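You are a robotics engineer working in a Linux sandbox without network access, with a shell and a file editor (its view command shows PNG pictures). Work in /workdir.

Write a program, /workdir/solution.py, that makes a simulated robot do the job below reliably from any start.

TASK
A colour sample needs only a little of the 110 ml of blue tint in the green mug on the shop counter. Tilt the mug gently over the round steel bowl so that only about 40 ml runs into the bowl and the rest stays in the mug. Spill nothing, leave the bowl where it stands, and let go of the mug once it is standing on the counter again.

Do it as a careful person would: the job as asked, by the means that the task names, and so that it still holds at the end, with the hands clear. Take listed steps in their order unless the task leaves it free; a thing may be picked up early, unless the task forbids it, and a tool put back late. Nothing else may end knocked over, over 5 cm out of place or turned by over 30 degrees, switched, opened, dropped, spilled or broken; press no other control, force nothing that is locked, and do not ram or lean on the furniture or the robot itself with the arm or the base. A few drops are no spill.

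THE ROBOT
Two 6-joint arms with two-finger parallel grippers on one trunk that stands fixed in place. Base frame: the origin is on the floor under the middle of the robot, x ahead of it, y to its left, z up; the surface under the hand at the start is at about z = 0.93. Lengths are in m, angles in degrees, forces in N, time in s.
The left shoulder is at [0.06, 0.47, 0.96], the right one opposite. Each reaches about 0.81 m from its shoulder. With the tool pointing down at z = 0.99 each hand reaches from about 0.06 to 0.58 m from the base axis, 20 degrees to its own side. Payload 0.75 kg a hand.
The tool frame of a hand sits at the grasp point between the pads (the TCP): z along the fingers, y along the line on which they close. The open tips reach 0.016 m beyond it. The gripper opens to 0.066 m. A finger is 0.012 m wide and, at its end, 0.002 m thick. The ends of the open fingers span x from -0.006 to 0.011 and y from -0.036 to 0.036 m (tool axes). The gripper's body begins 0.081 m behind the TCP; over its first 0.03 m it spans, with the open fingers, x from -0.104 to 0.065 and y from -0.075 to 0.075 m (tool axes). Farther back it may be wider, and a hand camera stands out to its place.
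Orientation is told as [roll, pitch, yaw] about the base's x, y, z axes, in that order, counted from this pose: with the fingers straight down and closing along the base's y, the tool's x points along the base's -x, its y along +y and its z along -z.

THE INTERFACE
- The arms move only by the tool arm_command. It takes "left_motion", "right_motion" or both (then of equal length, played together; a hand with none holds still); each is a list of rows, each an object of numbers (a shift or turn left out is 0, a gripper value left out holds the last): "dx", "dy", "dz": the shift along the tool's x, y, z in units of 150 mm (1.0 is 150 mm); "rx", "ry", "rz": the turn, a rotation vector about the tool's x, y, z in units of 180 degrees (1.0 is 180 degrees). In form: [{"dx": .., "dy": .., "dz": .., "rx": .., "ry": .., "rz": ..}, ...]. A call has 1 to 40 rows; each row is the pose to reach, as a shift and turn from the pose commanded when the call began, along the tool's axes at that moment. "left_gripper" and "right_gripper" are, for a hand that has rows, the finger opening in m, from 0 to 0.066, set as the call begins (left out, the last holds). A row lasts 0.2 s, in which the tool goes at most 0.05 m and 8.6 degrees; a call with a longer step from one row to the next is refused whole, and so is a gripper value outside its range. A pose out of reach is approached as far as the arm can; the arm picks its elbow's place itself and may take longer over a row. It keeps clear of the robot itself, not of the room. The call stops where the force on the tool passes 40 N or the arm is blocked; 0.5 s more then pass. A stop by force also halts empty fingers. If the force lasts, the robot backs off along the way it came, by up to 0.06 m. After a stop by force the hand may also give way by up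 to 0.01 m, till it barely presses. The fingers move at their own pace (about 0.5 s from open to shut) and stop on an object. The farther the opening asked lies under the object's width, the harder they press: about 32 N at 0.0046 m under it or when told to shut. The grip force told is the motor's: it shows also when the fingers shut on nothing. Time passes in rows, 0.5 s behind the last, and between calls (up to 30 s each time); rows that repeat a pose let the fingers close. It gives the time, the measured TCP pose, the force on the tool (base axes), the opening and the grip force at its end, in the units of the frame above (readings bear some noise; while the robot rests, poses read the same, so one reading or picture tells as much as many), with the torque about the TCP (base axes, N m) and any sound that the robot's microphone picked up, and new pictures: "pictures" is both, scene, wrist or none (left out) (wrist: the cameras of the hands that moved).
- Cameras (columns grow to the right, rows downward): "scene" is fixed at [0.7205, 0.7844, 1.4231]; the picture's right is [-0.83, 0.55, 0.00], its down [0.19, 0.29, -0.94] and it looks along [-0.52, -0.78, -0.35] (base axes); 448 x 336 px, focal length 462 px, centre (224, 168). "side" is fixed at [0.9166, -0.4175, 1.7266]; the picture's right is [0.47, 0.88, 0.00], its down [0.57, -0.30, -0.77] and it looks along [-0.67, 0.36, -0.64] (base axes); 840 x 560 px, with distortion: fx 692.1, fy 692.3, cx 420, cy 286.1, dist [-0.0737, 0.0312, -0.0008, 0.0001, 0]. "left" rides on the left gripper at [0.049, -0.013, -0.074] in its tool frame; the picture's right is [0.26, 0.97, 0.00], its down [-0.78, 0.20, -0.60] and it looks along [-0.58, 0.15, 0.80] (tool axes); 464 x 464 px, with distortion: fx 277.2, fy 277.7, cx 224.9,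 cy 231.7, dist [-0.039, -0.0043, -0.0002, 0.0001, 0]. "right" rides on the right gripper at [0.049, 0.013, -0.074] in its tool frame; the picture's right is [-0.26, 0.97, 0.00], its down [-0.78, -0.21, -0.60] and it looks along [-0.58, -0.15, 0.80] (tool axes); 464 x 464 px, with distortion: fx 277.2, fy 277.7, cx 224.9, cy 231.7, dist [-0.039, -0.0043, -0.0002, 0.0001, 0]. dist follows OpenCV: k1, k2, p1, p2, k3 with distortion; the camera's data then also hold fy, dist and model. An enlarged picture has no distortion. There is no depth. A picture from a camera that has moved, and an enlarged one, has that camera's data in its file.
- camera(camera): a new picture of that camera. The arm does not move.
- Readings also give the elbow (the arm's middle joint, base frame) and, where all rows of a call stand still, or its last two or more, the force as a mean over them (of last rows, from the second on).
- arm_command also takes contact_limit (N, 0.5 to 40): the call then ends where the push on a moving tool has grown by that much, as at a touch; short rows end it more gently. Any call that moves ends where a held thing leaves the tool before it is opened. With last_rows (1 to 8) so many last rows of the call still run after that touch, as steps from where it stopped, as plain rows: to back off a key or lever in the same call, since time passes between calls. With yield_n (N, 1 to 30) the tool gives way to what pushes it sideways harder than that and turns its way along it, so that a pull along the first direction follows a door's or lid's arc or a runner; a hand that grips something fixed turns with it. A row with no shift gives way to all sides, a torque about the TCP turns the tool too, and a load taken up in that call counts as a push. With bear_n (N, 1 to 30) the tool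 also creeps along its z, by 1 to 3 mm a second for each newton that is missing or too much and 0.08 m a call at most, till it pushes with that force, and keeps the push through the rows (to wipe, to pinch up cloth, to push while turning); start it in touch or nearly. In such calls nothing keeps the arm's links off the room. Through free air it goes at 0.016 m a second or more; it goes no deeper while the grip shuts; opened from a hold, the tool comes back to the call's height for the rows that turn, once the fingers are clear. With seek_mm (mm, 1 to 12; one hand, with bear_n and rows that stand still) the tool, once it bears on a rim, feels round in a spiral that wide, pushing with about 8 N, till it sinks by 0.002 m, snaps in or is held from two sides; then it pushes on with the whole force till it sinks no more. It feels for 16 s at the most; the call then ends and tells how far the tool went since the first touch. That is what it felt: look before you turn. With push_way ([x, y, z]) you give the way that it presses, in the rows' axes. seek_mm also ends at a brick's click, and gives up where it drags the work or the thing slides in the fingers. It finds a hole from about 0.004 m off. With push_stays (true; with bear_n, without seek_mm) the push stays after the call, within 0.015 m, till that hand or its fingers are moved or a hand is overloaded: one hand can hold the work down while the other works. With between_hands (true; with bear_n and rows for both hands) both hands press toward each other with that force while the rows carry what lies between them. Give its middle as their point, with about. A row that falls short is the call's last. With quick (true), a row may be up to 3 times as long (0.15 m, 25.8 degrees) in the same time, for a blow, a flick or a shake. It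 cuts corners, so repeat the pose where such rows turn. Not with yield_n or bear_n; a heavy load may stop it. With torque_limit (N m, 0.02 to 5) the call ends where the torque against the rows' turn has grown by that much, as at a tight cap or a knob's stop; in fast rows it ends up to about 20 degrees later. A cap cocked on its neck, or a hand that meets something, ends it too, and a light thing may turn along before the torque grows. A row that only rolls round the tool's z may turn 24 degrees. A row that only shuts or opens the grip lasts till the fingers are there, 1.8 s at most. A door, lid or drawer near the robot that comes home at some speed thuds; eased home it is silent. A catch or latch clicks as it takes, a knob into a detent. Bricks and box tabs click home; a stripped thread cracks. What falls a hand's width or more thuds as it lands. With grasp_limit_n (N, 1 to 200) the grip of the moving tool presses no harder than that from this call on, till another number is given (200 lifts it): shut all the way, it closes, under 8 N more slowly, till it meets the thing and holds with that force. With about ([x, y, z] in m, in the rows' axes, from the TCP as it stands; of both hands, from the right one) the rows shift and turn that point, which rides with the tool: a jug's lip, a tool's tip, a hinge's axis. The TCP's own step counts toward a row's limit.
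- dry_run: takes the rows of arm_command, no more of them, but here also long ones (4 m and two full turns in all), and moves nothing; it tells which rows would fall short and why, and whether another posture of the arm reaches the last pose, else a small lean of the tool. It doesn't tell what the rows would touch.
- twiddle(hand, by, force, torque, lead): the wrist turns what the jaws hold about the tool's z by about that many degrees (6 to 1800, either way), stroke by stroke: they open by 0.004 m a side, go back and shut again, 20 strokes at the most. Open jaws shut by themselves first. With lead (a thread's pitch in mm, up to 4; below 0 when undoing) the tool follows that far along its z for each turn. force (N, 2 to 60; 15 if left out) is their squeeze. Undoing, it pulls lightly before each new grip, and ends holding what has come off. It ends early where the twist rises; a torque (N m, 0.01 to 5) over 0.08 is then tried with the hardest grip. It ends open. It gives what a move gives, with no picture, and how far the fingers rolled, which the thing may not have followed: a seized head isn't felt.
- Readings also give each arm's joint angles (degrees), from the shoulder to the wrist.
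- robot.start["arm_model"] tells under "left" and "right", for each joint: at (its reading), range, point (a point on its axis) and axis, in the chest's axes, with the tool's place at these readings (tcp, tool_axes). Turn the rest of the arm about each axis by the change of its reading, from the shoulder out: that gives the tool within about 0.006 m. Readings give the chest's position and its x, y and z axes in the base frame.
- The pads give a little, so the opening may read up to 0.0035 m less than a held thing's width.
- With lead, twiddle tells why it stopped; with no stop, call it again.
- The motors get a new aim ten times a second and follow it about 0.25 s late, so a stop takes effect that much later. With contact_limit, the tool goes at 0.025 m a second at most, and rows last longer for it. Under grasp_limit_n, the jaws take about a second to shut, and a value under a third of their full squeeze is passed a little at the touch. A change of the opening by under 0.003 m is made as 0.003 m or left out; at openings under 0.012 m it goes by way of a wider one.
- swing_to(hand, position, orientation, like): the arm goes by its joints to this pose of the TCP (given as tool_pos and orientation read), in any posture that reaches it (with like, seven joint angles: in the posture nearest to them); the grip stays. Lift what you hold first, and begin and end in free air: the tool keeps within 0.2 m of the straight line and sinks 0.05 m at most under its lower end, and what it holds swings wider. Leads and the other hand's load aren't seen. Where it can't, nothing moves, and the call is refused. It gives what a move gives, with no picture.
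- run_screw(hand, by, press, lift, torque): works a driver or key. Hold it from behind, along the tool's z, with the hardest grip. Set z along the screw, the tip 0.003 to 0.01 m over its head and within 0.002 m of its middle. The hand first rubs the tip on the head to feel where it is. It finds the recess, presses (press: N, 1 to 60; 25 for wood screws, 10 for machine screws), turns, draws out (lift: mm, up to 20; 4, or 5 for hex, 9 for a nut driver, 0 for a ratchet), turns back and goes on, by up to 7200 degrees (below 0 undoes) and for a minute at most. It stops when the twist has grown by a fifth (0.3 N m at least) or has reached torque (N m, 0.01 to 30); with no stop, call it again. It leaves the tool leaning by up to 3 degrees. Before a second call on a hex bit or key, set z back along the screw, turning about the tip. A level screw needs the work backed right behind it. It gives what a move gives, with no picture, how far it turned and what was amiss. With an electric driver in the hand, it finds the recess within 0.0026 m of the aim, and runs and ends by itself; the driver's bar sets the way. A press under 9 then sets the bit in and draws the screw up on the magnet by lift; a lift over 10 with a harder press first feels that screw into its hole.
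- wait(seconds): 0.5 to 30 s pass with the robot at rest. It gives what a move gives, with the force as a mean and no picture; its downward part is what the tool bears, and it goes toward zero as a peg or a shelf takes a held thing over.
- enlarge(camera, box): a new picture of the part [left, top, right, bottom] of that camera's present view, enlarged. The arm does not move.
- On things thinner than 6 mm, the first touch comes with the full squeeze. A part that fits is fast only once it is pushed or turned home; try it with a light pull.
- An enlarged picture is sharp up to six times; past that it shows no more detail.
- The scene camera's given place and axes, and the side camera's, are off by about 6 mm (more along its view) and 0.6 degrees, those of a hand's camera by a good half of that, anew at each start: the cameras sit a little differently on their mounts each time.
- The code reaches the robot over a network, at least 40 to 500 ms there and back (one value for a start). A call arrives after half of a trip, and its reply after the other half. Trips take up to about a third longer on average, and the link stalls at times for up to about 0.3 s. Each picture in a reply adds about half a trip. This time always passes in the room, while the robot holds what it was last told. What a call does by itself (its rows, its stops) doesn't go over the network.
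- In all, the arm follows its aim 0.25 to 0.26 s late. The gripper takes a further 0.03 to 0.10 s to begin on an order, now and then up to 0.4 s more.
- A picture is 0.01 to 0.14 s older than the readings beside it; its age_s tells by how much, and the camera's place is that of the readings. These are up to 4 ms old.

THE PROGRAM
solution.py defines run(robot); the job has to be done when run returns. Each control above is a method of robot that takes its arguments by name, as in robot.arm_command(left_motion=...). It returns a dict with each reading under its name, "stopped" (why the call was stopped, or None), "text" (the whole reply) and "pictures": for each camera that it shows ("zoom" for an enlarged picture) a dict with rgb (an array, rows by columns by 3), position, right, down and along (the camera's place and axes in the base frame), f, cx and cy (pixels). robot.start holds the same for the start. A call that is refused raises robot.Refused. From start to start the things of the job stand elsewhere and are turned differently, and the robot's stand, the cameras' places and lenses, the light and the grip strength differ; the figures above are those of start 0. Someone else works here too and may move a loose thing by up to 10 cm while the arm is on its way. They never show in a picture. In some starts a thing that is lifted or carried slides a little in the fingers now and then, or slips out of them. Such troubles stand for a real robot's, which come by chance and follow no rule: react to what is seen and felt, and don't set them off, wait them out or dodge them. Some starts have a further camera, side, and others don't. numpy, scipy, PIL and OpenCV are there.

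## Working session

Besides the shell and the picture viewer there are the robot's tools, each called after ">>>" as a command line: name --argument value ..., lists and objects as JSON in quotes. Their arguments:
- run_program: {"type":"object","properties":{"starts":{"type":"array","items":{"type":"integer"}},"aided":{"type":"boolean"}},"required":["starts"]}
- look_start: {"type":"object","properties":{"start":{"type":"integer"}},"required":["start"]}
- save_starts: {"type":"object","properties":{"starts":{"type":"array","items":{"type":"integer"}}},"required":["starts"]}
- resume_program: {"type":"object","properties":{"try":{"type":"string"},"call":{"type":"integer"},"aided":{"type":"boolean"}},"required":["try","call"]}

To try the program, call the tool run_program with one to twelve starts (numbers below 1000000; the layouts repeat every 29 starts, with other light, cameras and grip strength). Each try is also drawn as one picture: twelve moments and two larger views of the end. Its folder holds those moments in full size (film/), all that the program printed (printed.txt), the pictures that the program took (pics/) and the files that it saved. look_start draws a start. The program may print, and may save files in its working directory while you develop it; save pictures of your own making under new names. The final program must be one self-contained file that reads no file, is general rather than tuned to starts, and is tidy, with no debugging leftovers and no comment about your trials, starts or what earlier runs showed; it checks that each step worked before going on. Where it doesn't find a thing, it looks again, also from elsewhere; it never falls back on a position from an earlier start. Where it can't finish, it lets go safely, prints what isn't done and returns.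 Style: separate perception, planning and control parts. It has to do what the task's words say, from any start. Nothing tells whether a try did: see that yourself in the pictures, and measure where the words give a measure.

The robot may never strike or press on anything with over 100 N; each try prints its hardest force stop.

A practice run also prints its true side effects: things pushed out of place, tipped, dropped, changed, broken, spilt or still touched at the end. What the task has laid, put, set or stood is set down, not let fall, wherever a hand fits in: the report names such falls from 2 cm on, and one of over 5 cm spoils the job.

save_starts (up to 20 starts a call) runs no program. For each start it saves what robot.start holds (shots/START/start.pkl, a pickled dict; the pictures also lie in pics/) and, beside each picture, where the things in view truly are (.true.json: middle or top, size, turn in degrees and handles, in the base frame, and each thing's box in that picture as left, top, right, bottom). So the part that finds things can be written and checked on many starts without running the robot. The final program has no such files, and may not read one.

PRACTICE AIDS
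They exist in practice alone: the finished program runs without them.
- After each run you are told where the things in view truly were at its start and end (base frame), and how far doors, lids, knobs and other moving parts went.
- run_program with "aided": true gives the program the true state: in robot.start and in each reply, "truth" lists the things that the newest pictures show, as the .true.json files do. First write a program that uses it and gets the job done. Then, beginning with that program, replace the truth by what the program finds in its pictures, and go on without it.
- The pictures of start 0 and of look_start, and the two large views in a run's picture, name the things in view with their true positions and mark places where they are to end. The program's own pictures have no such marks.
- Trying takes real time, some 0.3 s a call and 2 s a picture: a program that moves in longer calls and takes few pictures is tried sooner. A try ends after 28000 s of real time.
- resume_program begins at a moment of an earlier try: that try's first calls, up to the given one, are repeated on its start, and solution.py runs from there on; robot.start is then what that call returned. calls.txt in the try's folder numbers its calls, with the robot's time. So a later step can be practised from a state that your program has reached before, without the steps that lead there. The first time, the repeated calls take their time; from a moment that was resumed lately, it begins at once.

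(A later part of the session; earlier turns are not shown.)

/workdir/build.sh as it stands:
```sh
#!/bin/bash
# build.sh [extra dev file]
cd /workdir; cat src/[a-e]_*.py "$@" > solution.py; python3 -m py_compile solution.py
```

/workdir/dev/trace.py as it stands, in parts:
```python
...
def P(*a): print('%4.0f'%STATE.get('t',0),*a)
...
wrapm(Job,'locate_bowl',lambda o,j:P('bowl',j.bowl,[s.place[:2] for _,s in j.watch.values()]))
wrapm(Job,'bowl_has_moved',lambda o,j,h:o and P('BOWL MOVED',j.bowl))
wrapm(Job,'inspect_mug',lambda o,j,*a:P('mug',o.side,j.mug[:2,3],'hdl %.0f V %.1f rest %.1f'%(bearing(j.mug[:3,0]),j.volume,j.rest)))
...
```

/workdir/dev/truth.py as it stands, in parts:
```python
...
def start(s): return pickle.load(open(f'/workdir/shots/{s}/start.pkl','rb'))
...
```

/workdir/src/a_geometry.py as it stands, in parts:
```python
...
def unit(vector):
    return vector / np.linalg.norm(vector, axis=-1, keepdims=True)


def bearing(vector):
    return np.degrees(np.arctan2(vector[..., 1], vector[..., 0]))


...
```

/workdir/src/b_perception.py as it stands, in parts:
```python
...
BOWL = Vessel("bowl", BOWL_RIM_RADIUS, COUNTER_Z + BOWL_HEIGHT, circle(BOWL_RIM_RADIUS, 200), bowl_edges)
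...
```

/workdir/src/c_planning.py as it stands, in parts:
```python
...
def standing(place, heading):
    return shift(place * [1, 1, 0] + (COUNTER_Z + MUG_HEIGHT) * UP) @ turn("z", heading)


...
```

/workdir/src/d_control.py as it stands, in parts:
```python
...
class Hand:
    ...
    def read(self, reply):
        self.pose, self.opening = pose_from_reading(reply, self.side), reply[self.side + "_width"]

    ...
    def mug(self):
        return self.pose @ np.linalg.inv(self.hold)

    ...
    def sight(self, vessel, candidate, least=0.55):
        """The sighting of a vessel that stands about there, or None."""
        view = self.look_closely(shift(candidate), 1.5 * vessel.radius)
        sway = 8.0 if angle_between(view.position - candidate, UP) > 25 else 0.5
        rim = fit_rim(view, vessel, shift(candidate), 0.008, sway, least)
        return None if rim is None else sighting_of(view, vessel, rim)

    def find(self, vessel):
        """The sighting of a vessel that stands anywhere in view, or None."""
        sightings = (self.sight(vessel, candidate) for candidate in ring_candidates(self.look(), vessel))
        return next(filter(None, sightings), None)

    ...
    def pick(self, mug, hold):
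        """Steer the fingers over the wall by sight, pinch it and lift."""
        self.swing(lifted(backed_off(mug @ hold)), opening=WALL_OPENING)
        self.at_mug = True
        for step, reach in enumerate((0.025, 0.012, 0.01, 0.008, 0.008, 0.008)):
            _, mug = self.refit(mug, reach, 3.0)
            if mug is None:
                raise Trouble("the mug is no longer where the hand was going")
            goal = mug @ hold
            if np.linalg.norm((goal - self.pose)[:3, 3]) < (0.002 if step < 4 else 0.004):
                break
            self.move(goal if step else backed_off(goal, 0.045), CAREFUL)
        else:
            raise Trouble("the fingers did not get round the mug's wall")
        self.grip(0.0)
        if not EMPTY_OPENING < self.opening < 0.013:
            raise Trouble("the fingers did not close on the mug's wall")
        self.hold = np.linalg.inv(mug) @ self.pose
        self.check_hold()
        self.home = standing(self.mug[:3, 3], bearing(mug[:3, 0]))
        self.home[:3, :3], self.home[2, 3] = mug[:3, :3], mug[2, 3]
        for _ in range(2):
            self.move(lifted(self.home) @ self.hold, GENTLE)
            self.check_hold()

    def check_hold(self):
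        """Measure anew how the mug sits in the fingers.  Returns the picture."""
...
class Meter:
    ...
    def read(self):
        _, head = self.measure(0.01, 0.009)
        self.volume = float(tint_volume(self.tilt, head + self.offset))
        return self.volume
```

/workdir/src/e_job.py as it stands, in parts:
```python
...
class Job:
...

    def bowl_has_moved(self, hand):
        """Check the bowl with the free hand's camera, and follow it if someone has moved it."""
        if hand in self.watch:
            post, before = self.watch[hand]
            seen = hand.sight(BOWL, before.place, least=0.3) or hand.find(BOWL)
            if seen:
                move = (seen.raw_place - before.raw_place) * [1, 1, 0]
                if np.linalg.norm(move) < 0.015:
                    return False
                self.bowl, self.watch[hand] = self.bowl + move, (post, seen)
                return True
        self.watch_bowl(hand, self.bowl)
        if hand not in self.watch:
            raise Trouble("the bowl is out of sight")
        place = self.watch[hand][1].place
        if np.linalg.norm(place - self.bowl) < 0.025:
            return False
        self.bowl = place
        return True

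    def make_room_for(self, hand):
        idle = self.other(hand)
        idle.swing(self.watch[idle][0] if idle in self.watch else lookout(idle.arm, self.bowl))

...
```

>>> run_program --starts '[29,14,6,4]' --aided true

```text
start 29: the program ran to its end; ended at 162 s after 93 calls; force stops 0; side effects: none; picture: runs/017_start29/film.png
truly, at the start (base frame, m): mug middle [0.403, 0.245, 0.977], turned 70.0 degrees; cleaner bowl middle [0.437, -0.097, 0.965], turned 26.0 degrees; button blank middle [0.563, -0.46, 0.937], turned 0.0 degrees; button blank middle [0.563, -0.4, 0.937], turned 0.0 degrees; coat button middle [0.56, -0.59, 0.937], turned 0.0 degrees; blank dish middle [0.585, -0.425, 0.941], turned 90.0 degrees; coat button middle [0.56, -0.63, 0.937], turned 0.0 degrees; leather disc middle [0.606, -0.46, 0.935], turned 0.0 degrees; leather disc middle [0.606, -0.4, 0.935], turned 0.0 degrees; coat button middle [0.56, -0.67, 0.937], turned 0.0 degrees; coat button middle [0.61, -0.59, 0.937], turned 0.0 degrees; wool cone middle [0.575, 0.203, 0.99], turned 0.0 degrees; button dish middle [0.585, -0.65, 0.941], turned 90.0 degrees; coat button middle [0.61, -0.63, 0.937], turned 0.0 degrees; coat button middle [0.56, -0.71, 0.937], turned 0.0 degrees; leather luggage tag middle [0.57, -0.245, 0.931], turned 90.0 degrees
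truly, at the end (base frame, m): mug middle [0.4, 0.241, 0.977], turned 68.0 degrees; cleaner bowl middle [0.437, -0.097, 0.965], turned 26.0 degrees; button blank middle [0.563, -0.46, 0.937], turned 0.0 degrees; button blank middle [0.563, -0.4, 0.937], turned 0.0 degrees
truly, parts that move: ribbon meter crank turns from 0 (shut) to 360 (open) degrees: -0 at the start, -0 to -0 on the way, -0 at the end; wool winder crank turns from 0 (shut) to 360 (open) degrees: -0 at the start, -0 to -0 on the way, -0 at the end; wool winder turntable turns from 0 (shut) to 360 (open) degrees: -0 at the start, -0 to -0 on the way, -0 at the end; ribbon meter turntable turns from 0 (shut) to 360 (open) degrees: -0 at the start, -0 to -0 on the way, -0 at the end; eyelet press lever turns from 0 (shut) to 55 (open) degrees: -0 at the start, -0 to -0 on the way, -0 at the end; eyelet press ram slides from 0 (shut) to 37 (open) mm: 0 at the start, 0 to 0 on the way, 0 at the end; eyelet press punch slides from 0 (shut) to 10 (open) mm: -0 at the start, -0 to -0 on the way, -0 at the end
  28 mug left [0.402 0.232] hdl 70 V 85.8 rest 45.8
  28 plan left score 8.7 az 80 False
  72 stance lip 125 heading 160 inset 12 [54. 60. 67. 73. 79.]
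 105 V 46.9 tilt 76.6 head 3.1
 149 mug left [0.399 0.228] hdl 68 V 41.1 rest 45.8
Done: about 45 ml of 40 ml have been poured.

start 14: the program ran to its end; ended at 137 s after 90 calls; force stops 0; side effects: none; picture: runs/017_start14/film.png
truly, at the start (base frame, m): mug middle [0.348, 0.364, 0.977], turned 175.0 degrees; cleaner bowl middle [0.346, 0.02, 0.965], turned 121.0 degrees; button blank middle [0.563, -0.46, 0.937], turned 0.0 degrees; button blank middle [0.563, -0.4, 0.937], turned 0.0 degrees; coat button middle [0.56, -0.59, 0.937], turned 0.0 degrees; blank dish middle [0.585, -0.425, 0.941], turned 90.0 degrees; coat button middle [0.56, -0.63, 0.937], turned 0.0 degrees; leather disc middle [0.606, -0.46, 0.935], turned 0.0 degrees; leather disc middle [0.606, -0.4, 0.935], turned 0.0 degrees; coat button middle [0.56, -0.67, 0.937], turned 0.0 degrees; coat button middle [0.61, -0.59, 0.937], turned 0.0 degrees; wool cone middle [0.575, 0.35, 0.99], turned 0.0 degrees; button dish middle [0.585, -0.65, 0.941], turned 90.0 degrees; coat button middle [0.61, -0.63, 0.937], turned 0.0 degrees; wool cone middle [0.575, 0.235, 0.99], turned 0.0 degrees; coat button middle [0.56, -0.71, 0.937], turned 0.0 degrees
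truly, at the end (base frame, m): mug middle [0.344, 0.365, 0.977], turned 180.0 degrees; cleaner bowl middle [0.346, 0.02, 0.965], turned 121.0 degrees; button blank middle [0.563, -0.46, 0.937], turned 0.0 degrees; wool cone middle [0.575, 0.35, 0.99], turned 0.0 degrees; button blank middle [0.563, -0.4, 0.937], turned 0.0 degrees
truly, parts that move: ribbon meter crank turns from 0 (shut) to 360 (open) degrees: -0 at the start, -0 to -0 on the way, -0 at the end; ribbon pinch lever turns from 0 (shut) to 60 (open) degrees: 0 at the start, 0 to 0 on the way, 0 at the end; ribbon meter turntable turns from 0 (shut) to 360 (open) degrees: -0 at the start, -0 to -0 on the way, -0 at the end; wool winder crank turns from 0 (shut) to 360 (open) degrees: -0 at the start, -0 to -0 on the way, -0 at the end; wool winder turntable turns from 0 (shut) to 360 (open) degrees: -0 at the start, -0 to -0 on the way, -0 at the end
  25 mug left [0.371 0.361] hdl 172 V 88.1 rest 48.1
  25 plan left score 13.3 az -60 False
  60 stance lip 155 heading 210 inset 0 [54. 60. 66. 72. 79.]
  89 V 49.6 tilt 76.8 head 3.7
 124 mug left [0.368 0.364] hdl 178 V 46.8 rest 48.1
Done: about 41 ml of 40 ml have been poured.

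start 6: the program ran to its end; ended at 159 s after 96 calls; force stops 0; side effects: none; picture: runs/017_start6/film.png
truly, at the start (base frame, m): mug middle [0.367, 0.26, 0.977], turned -62.0 degrees; cleaner bowl middle [0.359, -0.036, 0.965], turned 85.0 degrees; coat button middle [0.56, -0.54, 0.937], turned 0.0 degrees; button blank middle [0.563, -0.41, 0.937], turned 0.0 degrees; coat button middle [0.56, -0.58, 0.937], turned 0.0 degrees; button blank middle [0.563, -0.35, 0.937], turned 0.0 degrees; coat button middle [0.56, -0.62, 0.937], turned 0.0 degrees; blank dish middle [0.585, -0.375, 0.941], turned 90.0 degrees; wool cone middle [0.575, 0.243, 0.99], turned 0.0 degrees; button dish middle [0.585, -0.6, 0.941], turned 90.0 degrees; leather disc middle [0.606, -0.41, 0.935], turned 0.0 degrees; coat button middle [0.61, -0.54, 0.937], turned 0.0 degrees; coat button middle [0.56, -0.66, 0.937], turned 0.0 degrees; coat button middle [0.61, -0.58, 0.937], turned 0.0 degrees; leather disc middle [0.606, -0.35, 0.935], turned 0.0 degrees; wool cone middle [0.575, 0.358, 0.99], turned 0.0 degrees
truly, at the end (base frame, m): mug middle [0.368, 0.264, 0.977], turned -57.0 degrees; cleaner bowl middle [0.359, -0.036, 0.965], turned 85.0 degrees; wool cone middle [0.575, 0.358, 0.99], turned 0.0 degrees; coat button middle [0.56, -0.54, 0.937], turned 0.0 degrees
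truly, parts that move: ribbon meter crank turns from 0 (shut) to 360 (open) degrees: -0 at the start, -0 to -0 on the way, -0 at the end; wool winder crank turns from 0 (shut) to 360 (open) degrees: -0 at the start, -0 to -0 on the way, -0 at the end; wool winder turntable turns from 0 (shut) to 360 (open) degrees: -0 at the start, -0 to -0 on the way, -0 at the end; eyelet press lever turns from 0 (shut) to 55 (open) degrees: -0 at the start, -0 to -0 on the way, -0 at the end; eyelet press ram slides from 0 (shut) to 37 (open) mm: 0 at the start, 0 to 0 on the way, 0 at the end
  31 mug left [0.356 0.278] hdl -64 V 101.0 rest 61.0
  31 plan left score 12.5 az 160 False
  72 stance lip 137 heading 180 inset 0 [51. 57. 63. 70. 76.]
 107 V 62.9 tilt 73.9 head 3.9
 145 mug left [0.355 0.281] hdl -60 V 60.4 rest 61.0
Done: about 41 ml of 40 ml have been poured.

start 4: the program ran to its end; ended at 887 s after 601 calls; force stops 0; side effects: none; picture: runs/017_start4/film.png
truly, at the start (base frame, m): mug middle [0.398, 0.166, 0.977], turned -44.0 degrees; cleaner bowl middle [0.379, -0.173, 0.965], turned 120.0 degrees; button blank middle [0.563, -0.46, 0.937], turned 0.0 degrees; ribbon reel middle [0.575, 0.475, 0.944], turned 0.0 degrees; button blank middle [0.563, -0.4, 0.937], turned 0.0 degrees; wool cone middle [0.575, 0.33, 0.99], turned 0.0 degrees; coat button middle [0.56, -0.59, 0.937], turned 0.0 degrees; blank dish middle [0.585, -0.425, 0.941], turned 90.0 degrees; ribbon reel middle [0.575, 0.59, 0.944], turned 0.0 degrees; coat button middle [0.56, -0.63, 0.937], turned 0.0 degrees; leather disc middle [0.606, -0.46, 0.935], turned 0.0 degrees; leather disc middle [0.606, -0.4, 0.935], turned 0.0 degrees; coat button middle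 [0.56, -0.67, 0.937], turned 0.0 degrees; coat button middle [0.61, -0.59, 0.937], turned 0.0 degrees; button dish middle [0.585, -0.65, 0.941], turned 90.0 degrees; coat button middle [0.61, -0.63, 0.937], turned 0.0 degrees
truly, at the end (base frame, m): mug middle [0.355, -0.053, 0.977], turned -28.0 degrees; cleaner bowl middle [0.379, -0.173, 0.965], turned 120.0 degrees
truly, parts that move: ribbon meter crank turns from 0 (shut) to 360 (open) degrees: -0 at the start, -0 to -0 on the way, -0 at the end; wool winder crank turns from 0 (shut) to 360 (open) degrees: -0 at the start, -0 to -0 on the way, -0 at the end; ribbon meter turntable turns from 0 (shut) to 360 (open) degrees: -0 at the start, -0 to -0 on the way, -0 at the end; wool winder turntable turns from 0 (shut) to 360 (open) degrees: -0 at the start, -0 to -0 on the way, -0 at the end; ribbon meter zero key slides from 0 (shut) to 3 (open) mm: -0 at the start, -0 to -0 on the way, -0 at the end; eyelet press lever turns from 0 (shut) to 55 (open) degrees: -0 at the start, -0 to -0 on the way, -0 at the end; eyelet press ram slides from 0 (shut) to 37 (open) mm: 0 at the start, 0 to 0 on the way, 0 at the end; eyelet press punch slides from 0 (shut) to 10 (open) mm: -0 at the start, -0 to -0 on the way, -0 at the end
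  28 mug left [0.385 0.18 ] hdl -46 V 81.7 rest 41.7
  28 plan left score 7.8 az 120 (array([ 0.354, -0.011]), -40)
  85 mug right [ 0.351 -0.016] hdl -36 V 81.8 rest 41.8
  85 plan right score 13.6 az -60 False
Beginning anew: the bowl is out of sight.
 164 mug right [ 0.352 -0.02 ] hdl -36 V 81.7 rest 41.7
 164 plan right score 13.6 az -60 False
Beginning anew: the bowl is out of sight.
 240 mug right [ 0.352 -0.023] hdl -36 V 81.9 rest 41.9
 240 plan right score 13.6 az -60 False
Beginning anew: the bowl is out of sight.
 317 mug right [ 0.352 -0.025] hdl -36 V 81.8 rest 41.8
 317 plan right score 13.6 az -70 False
Beginning anew: the bowl is out of sight.
 395 mug right [ 0.351 -0.028] hdl -40 V 81.6 rest 41.6
 395 plan right score 13.6 az -60 False
Beginning anew: the bowl is out of sight.
 473 mug right [ 0.35  -0.029] hdl -40 V 81.7 rest 41.7
 473 plan right score 13.6 az -70 False
Beginning anew: the bowl is out of sight.
 548 mug right [ 0.347 -0.031] hdl -42 V 81.3 rest 41.3
 548 plan right score 13.6 az -60 False
Beginning anew: the bowl is out of sight.
 627 mug right [ 0.349 -0.034] hdl -44 V 81.7 rest 41.7
 627 plan right score 13.6 az -70 False
Beginning anew: the bowl is out of sight.
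 712 mug right [ 0.34  -0.042] hdl -28 V 81.5 rest 41.5
 712 plan right score 11.0 az -90 False
Beginning anew: the fingers did not get round the mug's wall.
 761 mug right [ 0.339 -0.042] hdl -28 V 81.6 rest 41.6
 761 plan right score 11.2 az -90 False
 809 stance lip -155 heading 140 inset 0 [55. 61. 68. 74. 80.]
 834 V 43.0 tilt 76.0 head 1.6
 876 mug right [ 0.336 -0.045] hdl -30 V 42.1 rest 41.6
Done: about 39 ml of 40 ml have been poured.
```

```bash
cd /workdir; sed -n 1,62p runs/017_start4/full.txt | cut -c1-125 | grep -v servo; ls runs/017_start4/pics | grep png | sed -n 28,48p | tr '\n' ' '
```

```text
  16 bowl [ 0.375 -0.179  1.   ] [array([ 0.369, -0.182]), array([ 0.374, -0.176])]
  28 mug left [0.385 0.18 ] hdl -46 V 81.7 rest 41.7
  28 plan left score 7.8 az 120 (array([ 0.354, -0.011]), -40)
  40   hold r33.9 d18.2 lean -23.4/2.0 az118 w7.0 tilt 0.3 true 1 F11 q [  43    0  104  -14   57 -149]
  43   hold r34.8 d17.5 lean -18.7/-1.9 az121 w6.1 tilt 5.7 true 5 F13 q [  43   -1  100  -14   63 -150]
  46   hold r34.9 d17.3 lean -18.7/-1.7 az121 w6.1 tilt 0.6 true 0 F13 q [  41    0   97   -8   66 -154]
  50   hold r34.9 d17.3 lean -18.7/-1.6 az121 w6.1 tilt 1.1 true 0 F21 q [  53   12   81  -12   72 -138]
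  53   hold r34.8 d17.4 lean -18.7/-1.7 az121 w6.1 tilt 0.1 true 1 F28 q [  61   28   57  -14   82 -129]
  73 bowl [ 0.375 -0.179  1.   ] [array([ 0.37 , -0.182]), array([ 0.374, -0.177])]
  85 mug right [ 0.351 -0.016] hdl -36 V 81.8 rest 41.8
  85 plan right score 13.6 az -60 False
 110   hold r33.7 d20.1 lean 23.6/2.5 az-58 w8.3 tilt 1.5 true 1 F7 q [  63   24   70  -22   79 -108]
 112   hold r34.3 d19.8 lean 21.7/-0.6 az-58 w8.0 tilt 4.4 true 4 F26 q [  63   26   64  -21   85 -111]
 115   hold r34.3 d19.8 lean 21.8/-0.6 az-58 w8.0 tilt 2.8 true 1 F28 q [  62   25   65  -18   83 -111]
Beginning anew: the bowl is out of sight.
 134   hold r34.3 d19.8 lean 21.9/-0.4 az-58 w8.0 tilt 2.5 true 1 F15 q [  62   24   65  -18   83 -111]
 155 bowl [ 0.374 -0.178  1.   ] [array([ 0.367, -0.181]), array([ 0.373, -0.176])]
 164 mug right [ 0.352 -0.02 ] hdl -36 V 81.7 rest 41.7
 164 plan right score 13.6 az -60 False
 188   hold r34.0 d19.6 lean 23.9/1.9 az-58 w8.3 tilt 1.1 true 1 F14 q [  63   24   71  -22   79 -108]
 190   hold r34.3 d19.4 lean 22.6/-0.4 az-58 w8.0 tilt 3.8 true 3 F26 q [  63   24   66  -21   84 -111]
 193   hold r34.3 d19.5 lean 22.5/-0.6 az-58 w8.0 tilt 2.5 true 1 F22 q [  62   24   67  -19   82 -110]
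Beginning anew: the bowl is out of sight.
 211   hold r34.3 d19.2 lean 22.2/-0.4 az-58 w8.0 tilt 1.7 true 1 F13 q [  62   23   67  -19   82 -110]
 232 bowl [ 0.375 -0.179  1.   ] [array([ 0.368, -0.182]), array([ 0.373, -0.176])]
 240 mug right [ 0.352 -0.023] hdl -36 V 81.9 rest 41.9
 240 plan right score 13.6 az -60 False
 264   hold r33.7 d20.5 lean 23.5/1.9 az-57 w8.3 tilt 1.2 true 1 F6 q [  63   23   72  -21   78 -108]
 267   hold r34.2 d20.2 lean 22.1/-0.4 az-58 w8.0 tilt 3.7 true 4 F25 q [  63   24   66  -21   84 -111]
 270   hold r34.2 d20.3 lean 22.3/-0.4 az-58 w8.0 tilt 2.5 true 1 F26 q [  62   24   67  -19   82 -110]
Beginning anew: the bowl is out of sight.
 287   hold r34.2 d20.3 lean 22.0/-0.5 az-58 w8.0 tilt 2.0 true 1 F13 q [  62   23   68  -19   82 -110]
 309 bowl [ 0.374 -0.178  1.   ] [array([ 0.368, -0.181]), array([ 0.373, -0.176])]
 317 mug right [ 0.352 -0.025] hdl -36 V 81.8 rest 41.8
 317 plan right score 13.6 az -70 False
 341   hold r33.3 d19.7 lean 23.9/2.3 az-67 w7.7 tilt 1.8 true 2 F11 q [ 64  25  68 -22  83 -99]
 344   hold r34.7 d18.1 lean 16.8/-2.1 az-72 w5.8 tilt 6.9 true 8 F26 q [  64   26   63  -22   90 -101]
 348   hold r34.7 d18.1 lean 16.7/-2.0 az-72 w5.8 tilt 2.4 true 1 F11 q [  61   26   62  -15   89 -103]
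Beginning anew: the bowl is out of sight.
 366   hold r34.7 d18.0 lean 16.7/-1.8 az-72 w5.8 tilt 1.8 true 0 F14 q [  61   25   62  -15   89 -103]
 387 bowl [ 0.374 -0.178  1.   ] [array([ 0.368, -0.181]), array([ 0.373, -0.176])]
 395 mug right [ 0.351 -0.028] hdl -40 V 81.6 rest 41.6
 395 plan right score 13.6 az -60 False
057_left.png 058_zoom.png 059_right.png 060_zoom.png 064_right.png 065_zoom.png 066_zoom.png 071_zoom.png 073_zoom.png 076_zoom.png 078_zoom.png 080_zoom.png 083_zoom.png 085_zoom.png 086_zoom.png 087_left.png 088_zoom.png 089_zoom.png 090_zoom.png 091_left.png 093_zoom.png 
```

View /workdir/runs/017_start4/film.png

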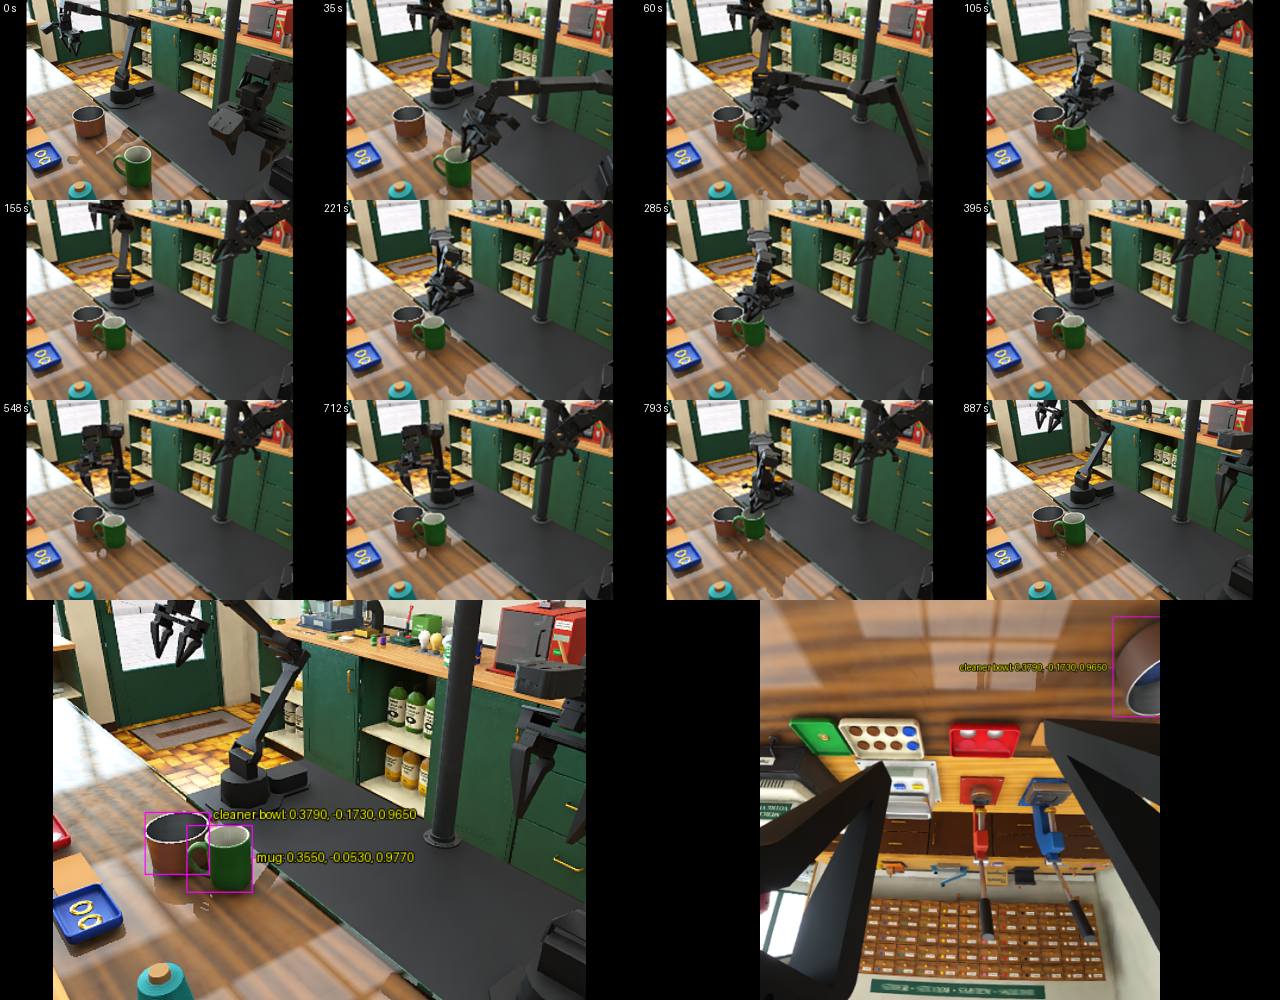

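```bash
cd /workdir && python3 - <<'E'
def rep(a,b):
    global s
    assert a in s,a
    s=s.replace(a,b)
p='src/d_control.py'; s=open(p).read()
rep('''        self.hold = np.linalg.inv(mug) @ self.pose
        self.check_hold()
        self.home = standing(self.mug[:3, 3], bearing(mug[:3, 0]))
        self.home[:3, :3], self.home[2, 3] = mug[:3, :3], mug[2, 3]
''','''        self.home, self.hold = mug, np.linalg.inv(mug) @ self.pose
        self.check_hold()
''')
open(p,'w').write(s)
p='src/e_job.py'; s=open(p).read()
a=s.index('    def bowl_has_moved'); b=s.index('    def make_room_for')
s=s[:a]+'''    def bowl_has_moved(self, hand):
        """Check the bowl with the free hand's camera, and follow it if someone has moved it.  None if it is hidden."""
        post, before = self.watch.get(hand, (hand.pose, None))
        seen = hand.sight(BOWL, before.place if before else self.bowl, least=0.3) or hand.find(BOWL)
        if not seen or np.linalg.norm(seen.place - self.bowl) > 0.14:
            return None
        move = (seen.raw_place - before.raw_place) * [1, 1, 0] if before else seen.place - self.bowl
        if np.linalg.norm(move) < (0.015 if before else 0.025):
            return False
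        self.bowl, self.watch[hand] = self.bowl + move, (post, seen)
        return True

'''+s[b:]
open(p,'w').write(s)
p='dev/trace.py'; s=open(p).read()
rep("lambda o,j,h:o and P('BOWL MOVED',j.bowl))","lambda o,j,h:P('bowlcheck same') if o is False else P('BOWL','MOVED' if o else 'HIDDEN',j.bowl))")
open(p,'w').write(s)
E
cat > dev/e10.py <<'E'

def _lb(j):
    T=j.robot.start['truth']; T=T['things'] if isinstance(T,dict) else T
    m=[t for t in T if t['name']=='mug'][0]; b=[t for t in T if 'bowl' in t['name']][0]
    d=np.array(m['centre'][:2])-b['centre'][:2]; j.bowl=np.r_[b['centre'][:2]+0.13*unit(d),1.0]
Job.locate_bowl=_lb
Job.bowl_has_moved=lambda j,h:False
E
./build.sh dev/trace.py dev/e10.py
```

```text
(no output)
```

>>> run_program --starts '[5,26,29]' --aided true

```text
start 5: the program ran to its end; ended at 121 s after 73 calls; force stops 0; side effects: spilled 41 ml or g; something was spilt; picture: runs/018_start5/film.png
truly, at the start (base frame, m): mug middle [0.404, 0.392, 0.977], turned -30.0 degrees; cleaner bowl middle [0.438, 0.036, 0.965], turned 100.0 degrees; button blank middle [0.563, -0.41, 0.937], turned 0.0 degrees; coat button middle [0.56, -0.54, 0.937], turned 0.0 degrees; coat button middle [0.56, -0.58, 0.937], turned 0.0 degrees; button blank middle [0.563, -0.35, 0.937], turned 0.0 degrees; blank dish middle [0.585, -0.375, 0.941], turned 90.0 degrees; coat button middle [0.56, -0.62, 0.937], turned 0.0 degrees; wool cone middle [0.575, 0.34, 0.99], turned 0.0 degrees; leather disc middle [0.606, -0.41, 0.935], turned 0.0 degrees; button dish middle [0.585, -0.6, 0.941], turned 90.0 degrees; coat button middle [0.61, -0.54, 0.937], turned 0.0 degrees; coat button middle [0.56, -0.66, 0.937], turned 0.0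 degrees; leather disc middle [0.606, -0.35, 0.935], turned 0.0 degrees; coat button middle [0.61, -0.58, 0.937], turned 0.0 degrees; wool cone middle [0.575, 0.455, 0.99], turned 0.0 degrees
truly, at the end (base frame, m): mug middle [0.403, 0.39, 0.977], turned -22.0 degrees; cleaner bowl middle [0.438, 0.036, 0.965], turned 100.0 degrees; wool cone middle [0.575, 0.455, 0.99], turned 0.0 degrees
truly, parts that move: ribbon meter crank turns from 0 (shut) to 360 (open) degrees: -0 at the start, -0 to -0 on the way, -0 at the end; ribbon meter turntable turns from 0 (shut) to 360 (open) degrees: -0 at the start, -0 to -0 on the way, -0 at the end; wool winder crank turns from 0 (shut) to 360 (open) degrees: -0 at the start, -0 to -0 on the way, -0 at the end; wool winder turntable turns from 0 (shut) to 360 (open) degrees: -0 at the start, -0 to -0 on the way, -0 at the end; ribbon meter zero key slides from 0 (shut) to 3 (open) mm: -0 at the start, -0 to -0 on the way, -0 at the end
  15 mug left [0.39  0.393] hdl -32 V 75.9 rest 35.9
  15 plan left score 13.5 az 150 False
  48 stance lip 154 heading 230 inset 0 [56. 62. 69. 75. 82.]
  76 V 34.8 tilt 78.2 head 1.7
 108 mug left [0.387 0.389] hdl -26 V 33.7 rest 35.9
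Done: about 42 ml of 40 ml have been poured.

start 26: the program ran to its end; ended at 221 s after 136 calls; force stops 0; side effects: spilled 33 ml or g; something was spilt; picture: runs/018_start26/film.png
truly, at the start (base frame, m): mug middle [0.439, 0.321, 0.977], turned -74.0 degrees; cleaner bowl middle [0.435, -0.165, 0.965], turned 33.0 degrees; button blank middle [0.613, -0.46, 0.937], turned 0.0 degrees; button blank middle [0.613, -0.4, 0.937], turned 0.0 degrees; coat button middle [0.61, -0.59, 0.937], turned 0.0 degrees; wool cone middle [0.625, 0.219, 0.99], turned 0.0 degrees; blank dish middle [0.635, -0.425, 0.941], turned 90.0 degrees; coat button middle [0.61, -0.63, 0.937], turned 0.0 degrees; leather disc middle [0.656, -0.46, 0.935], turned 0.0 degrees; leather disc middle [0.656, -0.4, 0.935], turned 0.0 degrees; wool cone middle [0.625, 0.334, 0.99], turned 0.0 degrees; coat button middle [0.61, -0.67, 0.937], turned 0.0 degrees; coat button middle [0.66, -0.59, 0.937], turned 0.0 degrees; button dish middle [0.635, -0.65, 0.941], turned 90.0 degrees
truly, at the end (base frame, m): mug middle [0.44, 0.209, 0.977], turned -74.0 degrees; cleaner bowl middle [0.435, -0.165, 0.965], turned 33.0 degrees
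truly, parts that move: ribbon meter crank turns from 0 (shut) to 360 (open) degrees: -0 at the start, -0 to -0 on the way, -0 at the end; wool winder crank turns from 0 (shut) to 360 (open) degrees: -0 at the start, -0 to -0 on the way, -0 at the end; wool winder turntable turns from 0 (shut) to 360 (open) degrees: -0 at the start, -0 to -0 on the way, -0 at the end; eyelet press lever turns from 0 (shut) to 55 (open) degrees: -0 at the start, -0 to -0 on the way, -0 at the end; eyelet press ram slides from 0 (shut) to 37 (open) mm: 0 at the start, 0 to 0 on the way, 0 at the end; eyelet press punch slides from 0 (shut) to 10 (open) mm: -0 at the start, -0 to -0 on the way, -0 at the end
  32 mug left [0.433 0.341] hdl -80 V 85.9 rest 45.9
  32 plan left score 11.2 az 130 False
Beginning anew: the mug has slid in the fingers.
 100 mug left [0.434 0.23 ] hdl -86 V 84.5 rest 44.5
 100 plan left score 11.2 az 100 False
 127 stance lip 139 heading 120 inset 12 [54. 61. 67. 73. 80.]
 155 V 46.0 tilt 77.3 head 3.4
 211 mug left [0.434 0.23 ] hdl -78 V 49.7 rest 44.5
Done: about 35 ml of 40 ml have been poured.

start 29: the program ran to its end; ended at 134 s after 70 calls; force stops 0; side effects: spilled 42 ml or g; something was spilt; picture: runs/018_start29/film.png
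truly, at the start (base frame, m): mug middle [0.403, 0.245, 0.977], turned 70.0 degrees; cleaner bowl middle [0.437, -0.097, 0.965], turned 26.0 degrees; button blank middle [0.563, -0.46, 0.937], turned 0.0 degrees; button blank middle [0.563, -0.4, 0.937], turned 0.0 degrees; coat button middle [0.56, -0.59, 0.937], turned 0.0 degrees; blank dish middle [0.585, -0.425, 0.941], turned 90.0 degrees; coat button middle [0.56, -0.63, 0.937], turned 0.0 degrees; leather disc middle [0.606, -0.46, 0.935], turned 0.0 degrees; leather disc middle [0.606, -0.4, 0.935], turned 0.0 degrees; coat button middle [0.56, -0.67, 0.937], turned 0.0 degrees; coat button middle [0.61, -0.59, 0.937], turned 0.0 degrees; wool cone middle [0.575, 0.203, 0.99], turned 0.0 degrees; button dish middle [0.585, -0.65, 0.941], turned 90.0 degrees; coat button middle [0.61, -0.63, 0.937], turned 0.0 degrees; coat button middle [0.56, -0.71, 0.937], turned 0.0 degrees; leather luggage tag middle [0.57, -0.245, 0.931], turned 90.0 degrees
truly, at the end (base frame, m): mug middle [0.402, 0.242, 0.977], turned 71.0 degrees; cleaner bowl middle [0.437, -0.097, 0.965], turned 26.0 degrees
truly, parts that move: ribbon meter crank turns from 0 (shut) to 360 (open) degrees: -0 at the start, -0 to -0 on the way, -0 at the end; wool winder crank turns from 0 (shut) to 360 (open) degrees: -0 at the start, -0 to -0 on the way, -0 at the end; ribbon meter turntable turns from 0 (shut) to 360 (open) degrees: -0 at the start, -0 to -0 on the way, -0 at the end; ribbon meter zero key slides from 0 (shut) to 3 (open) mm: -0 at the start, -0 to -0 on the way, -0 at the end; wool winder turntable turns from 0 (shut) to 360 (open) degrees: -0 at the start, -0 to -0 on the way, -0 at the end; eyelet press lever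 turns from 0 (shut) to 55 (open) degrees: -0 at the start, -0 to -0 on the way, -0 at the end; eyelet press ram slides from 0 (shut) to 37 (open) mm: 0 at the start, 0 to 0 on the way, 0 at the end
  17 mug left [0.402 0.232] hdl 70 V 85.4 rest 45.4
  17 plan left score 13.0 az 60 False
  54 stance lip 155 heading 210 inset 0 [54. 60. 67. 73. 79.]
  83 V 43.2 tilt 75.3 head 1.1
 120 mug left [0.401 0.23 ] hdl 70 V 40.6 rest 45.4
Done: about 45 ml of 40 ml have been poured.
```

```bash
cd /workdir; ls; cat build.sh; wc -l src/*.py
```

```text
__pycache__
build.sh
dev
pics
runs
shots
solution.py
src
start0
#!/bin/bash
# build.sh [extra dev file]
cd /workdir; cat src/[a-e]_*.py "$@" > solution.py; python3 -m py_compile solution.py
  156 src/a_geometry.py
  360 src/b_perception.py
  267 src/c_planning.py
  272 src/d_control.py
  251 src/e_job.py
 1306 total
```

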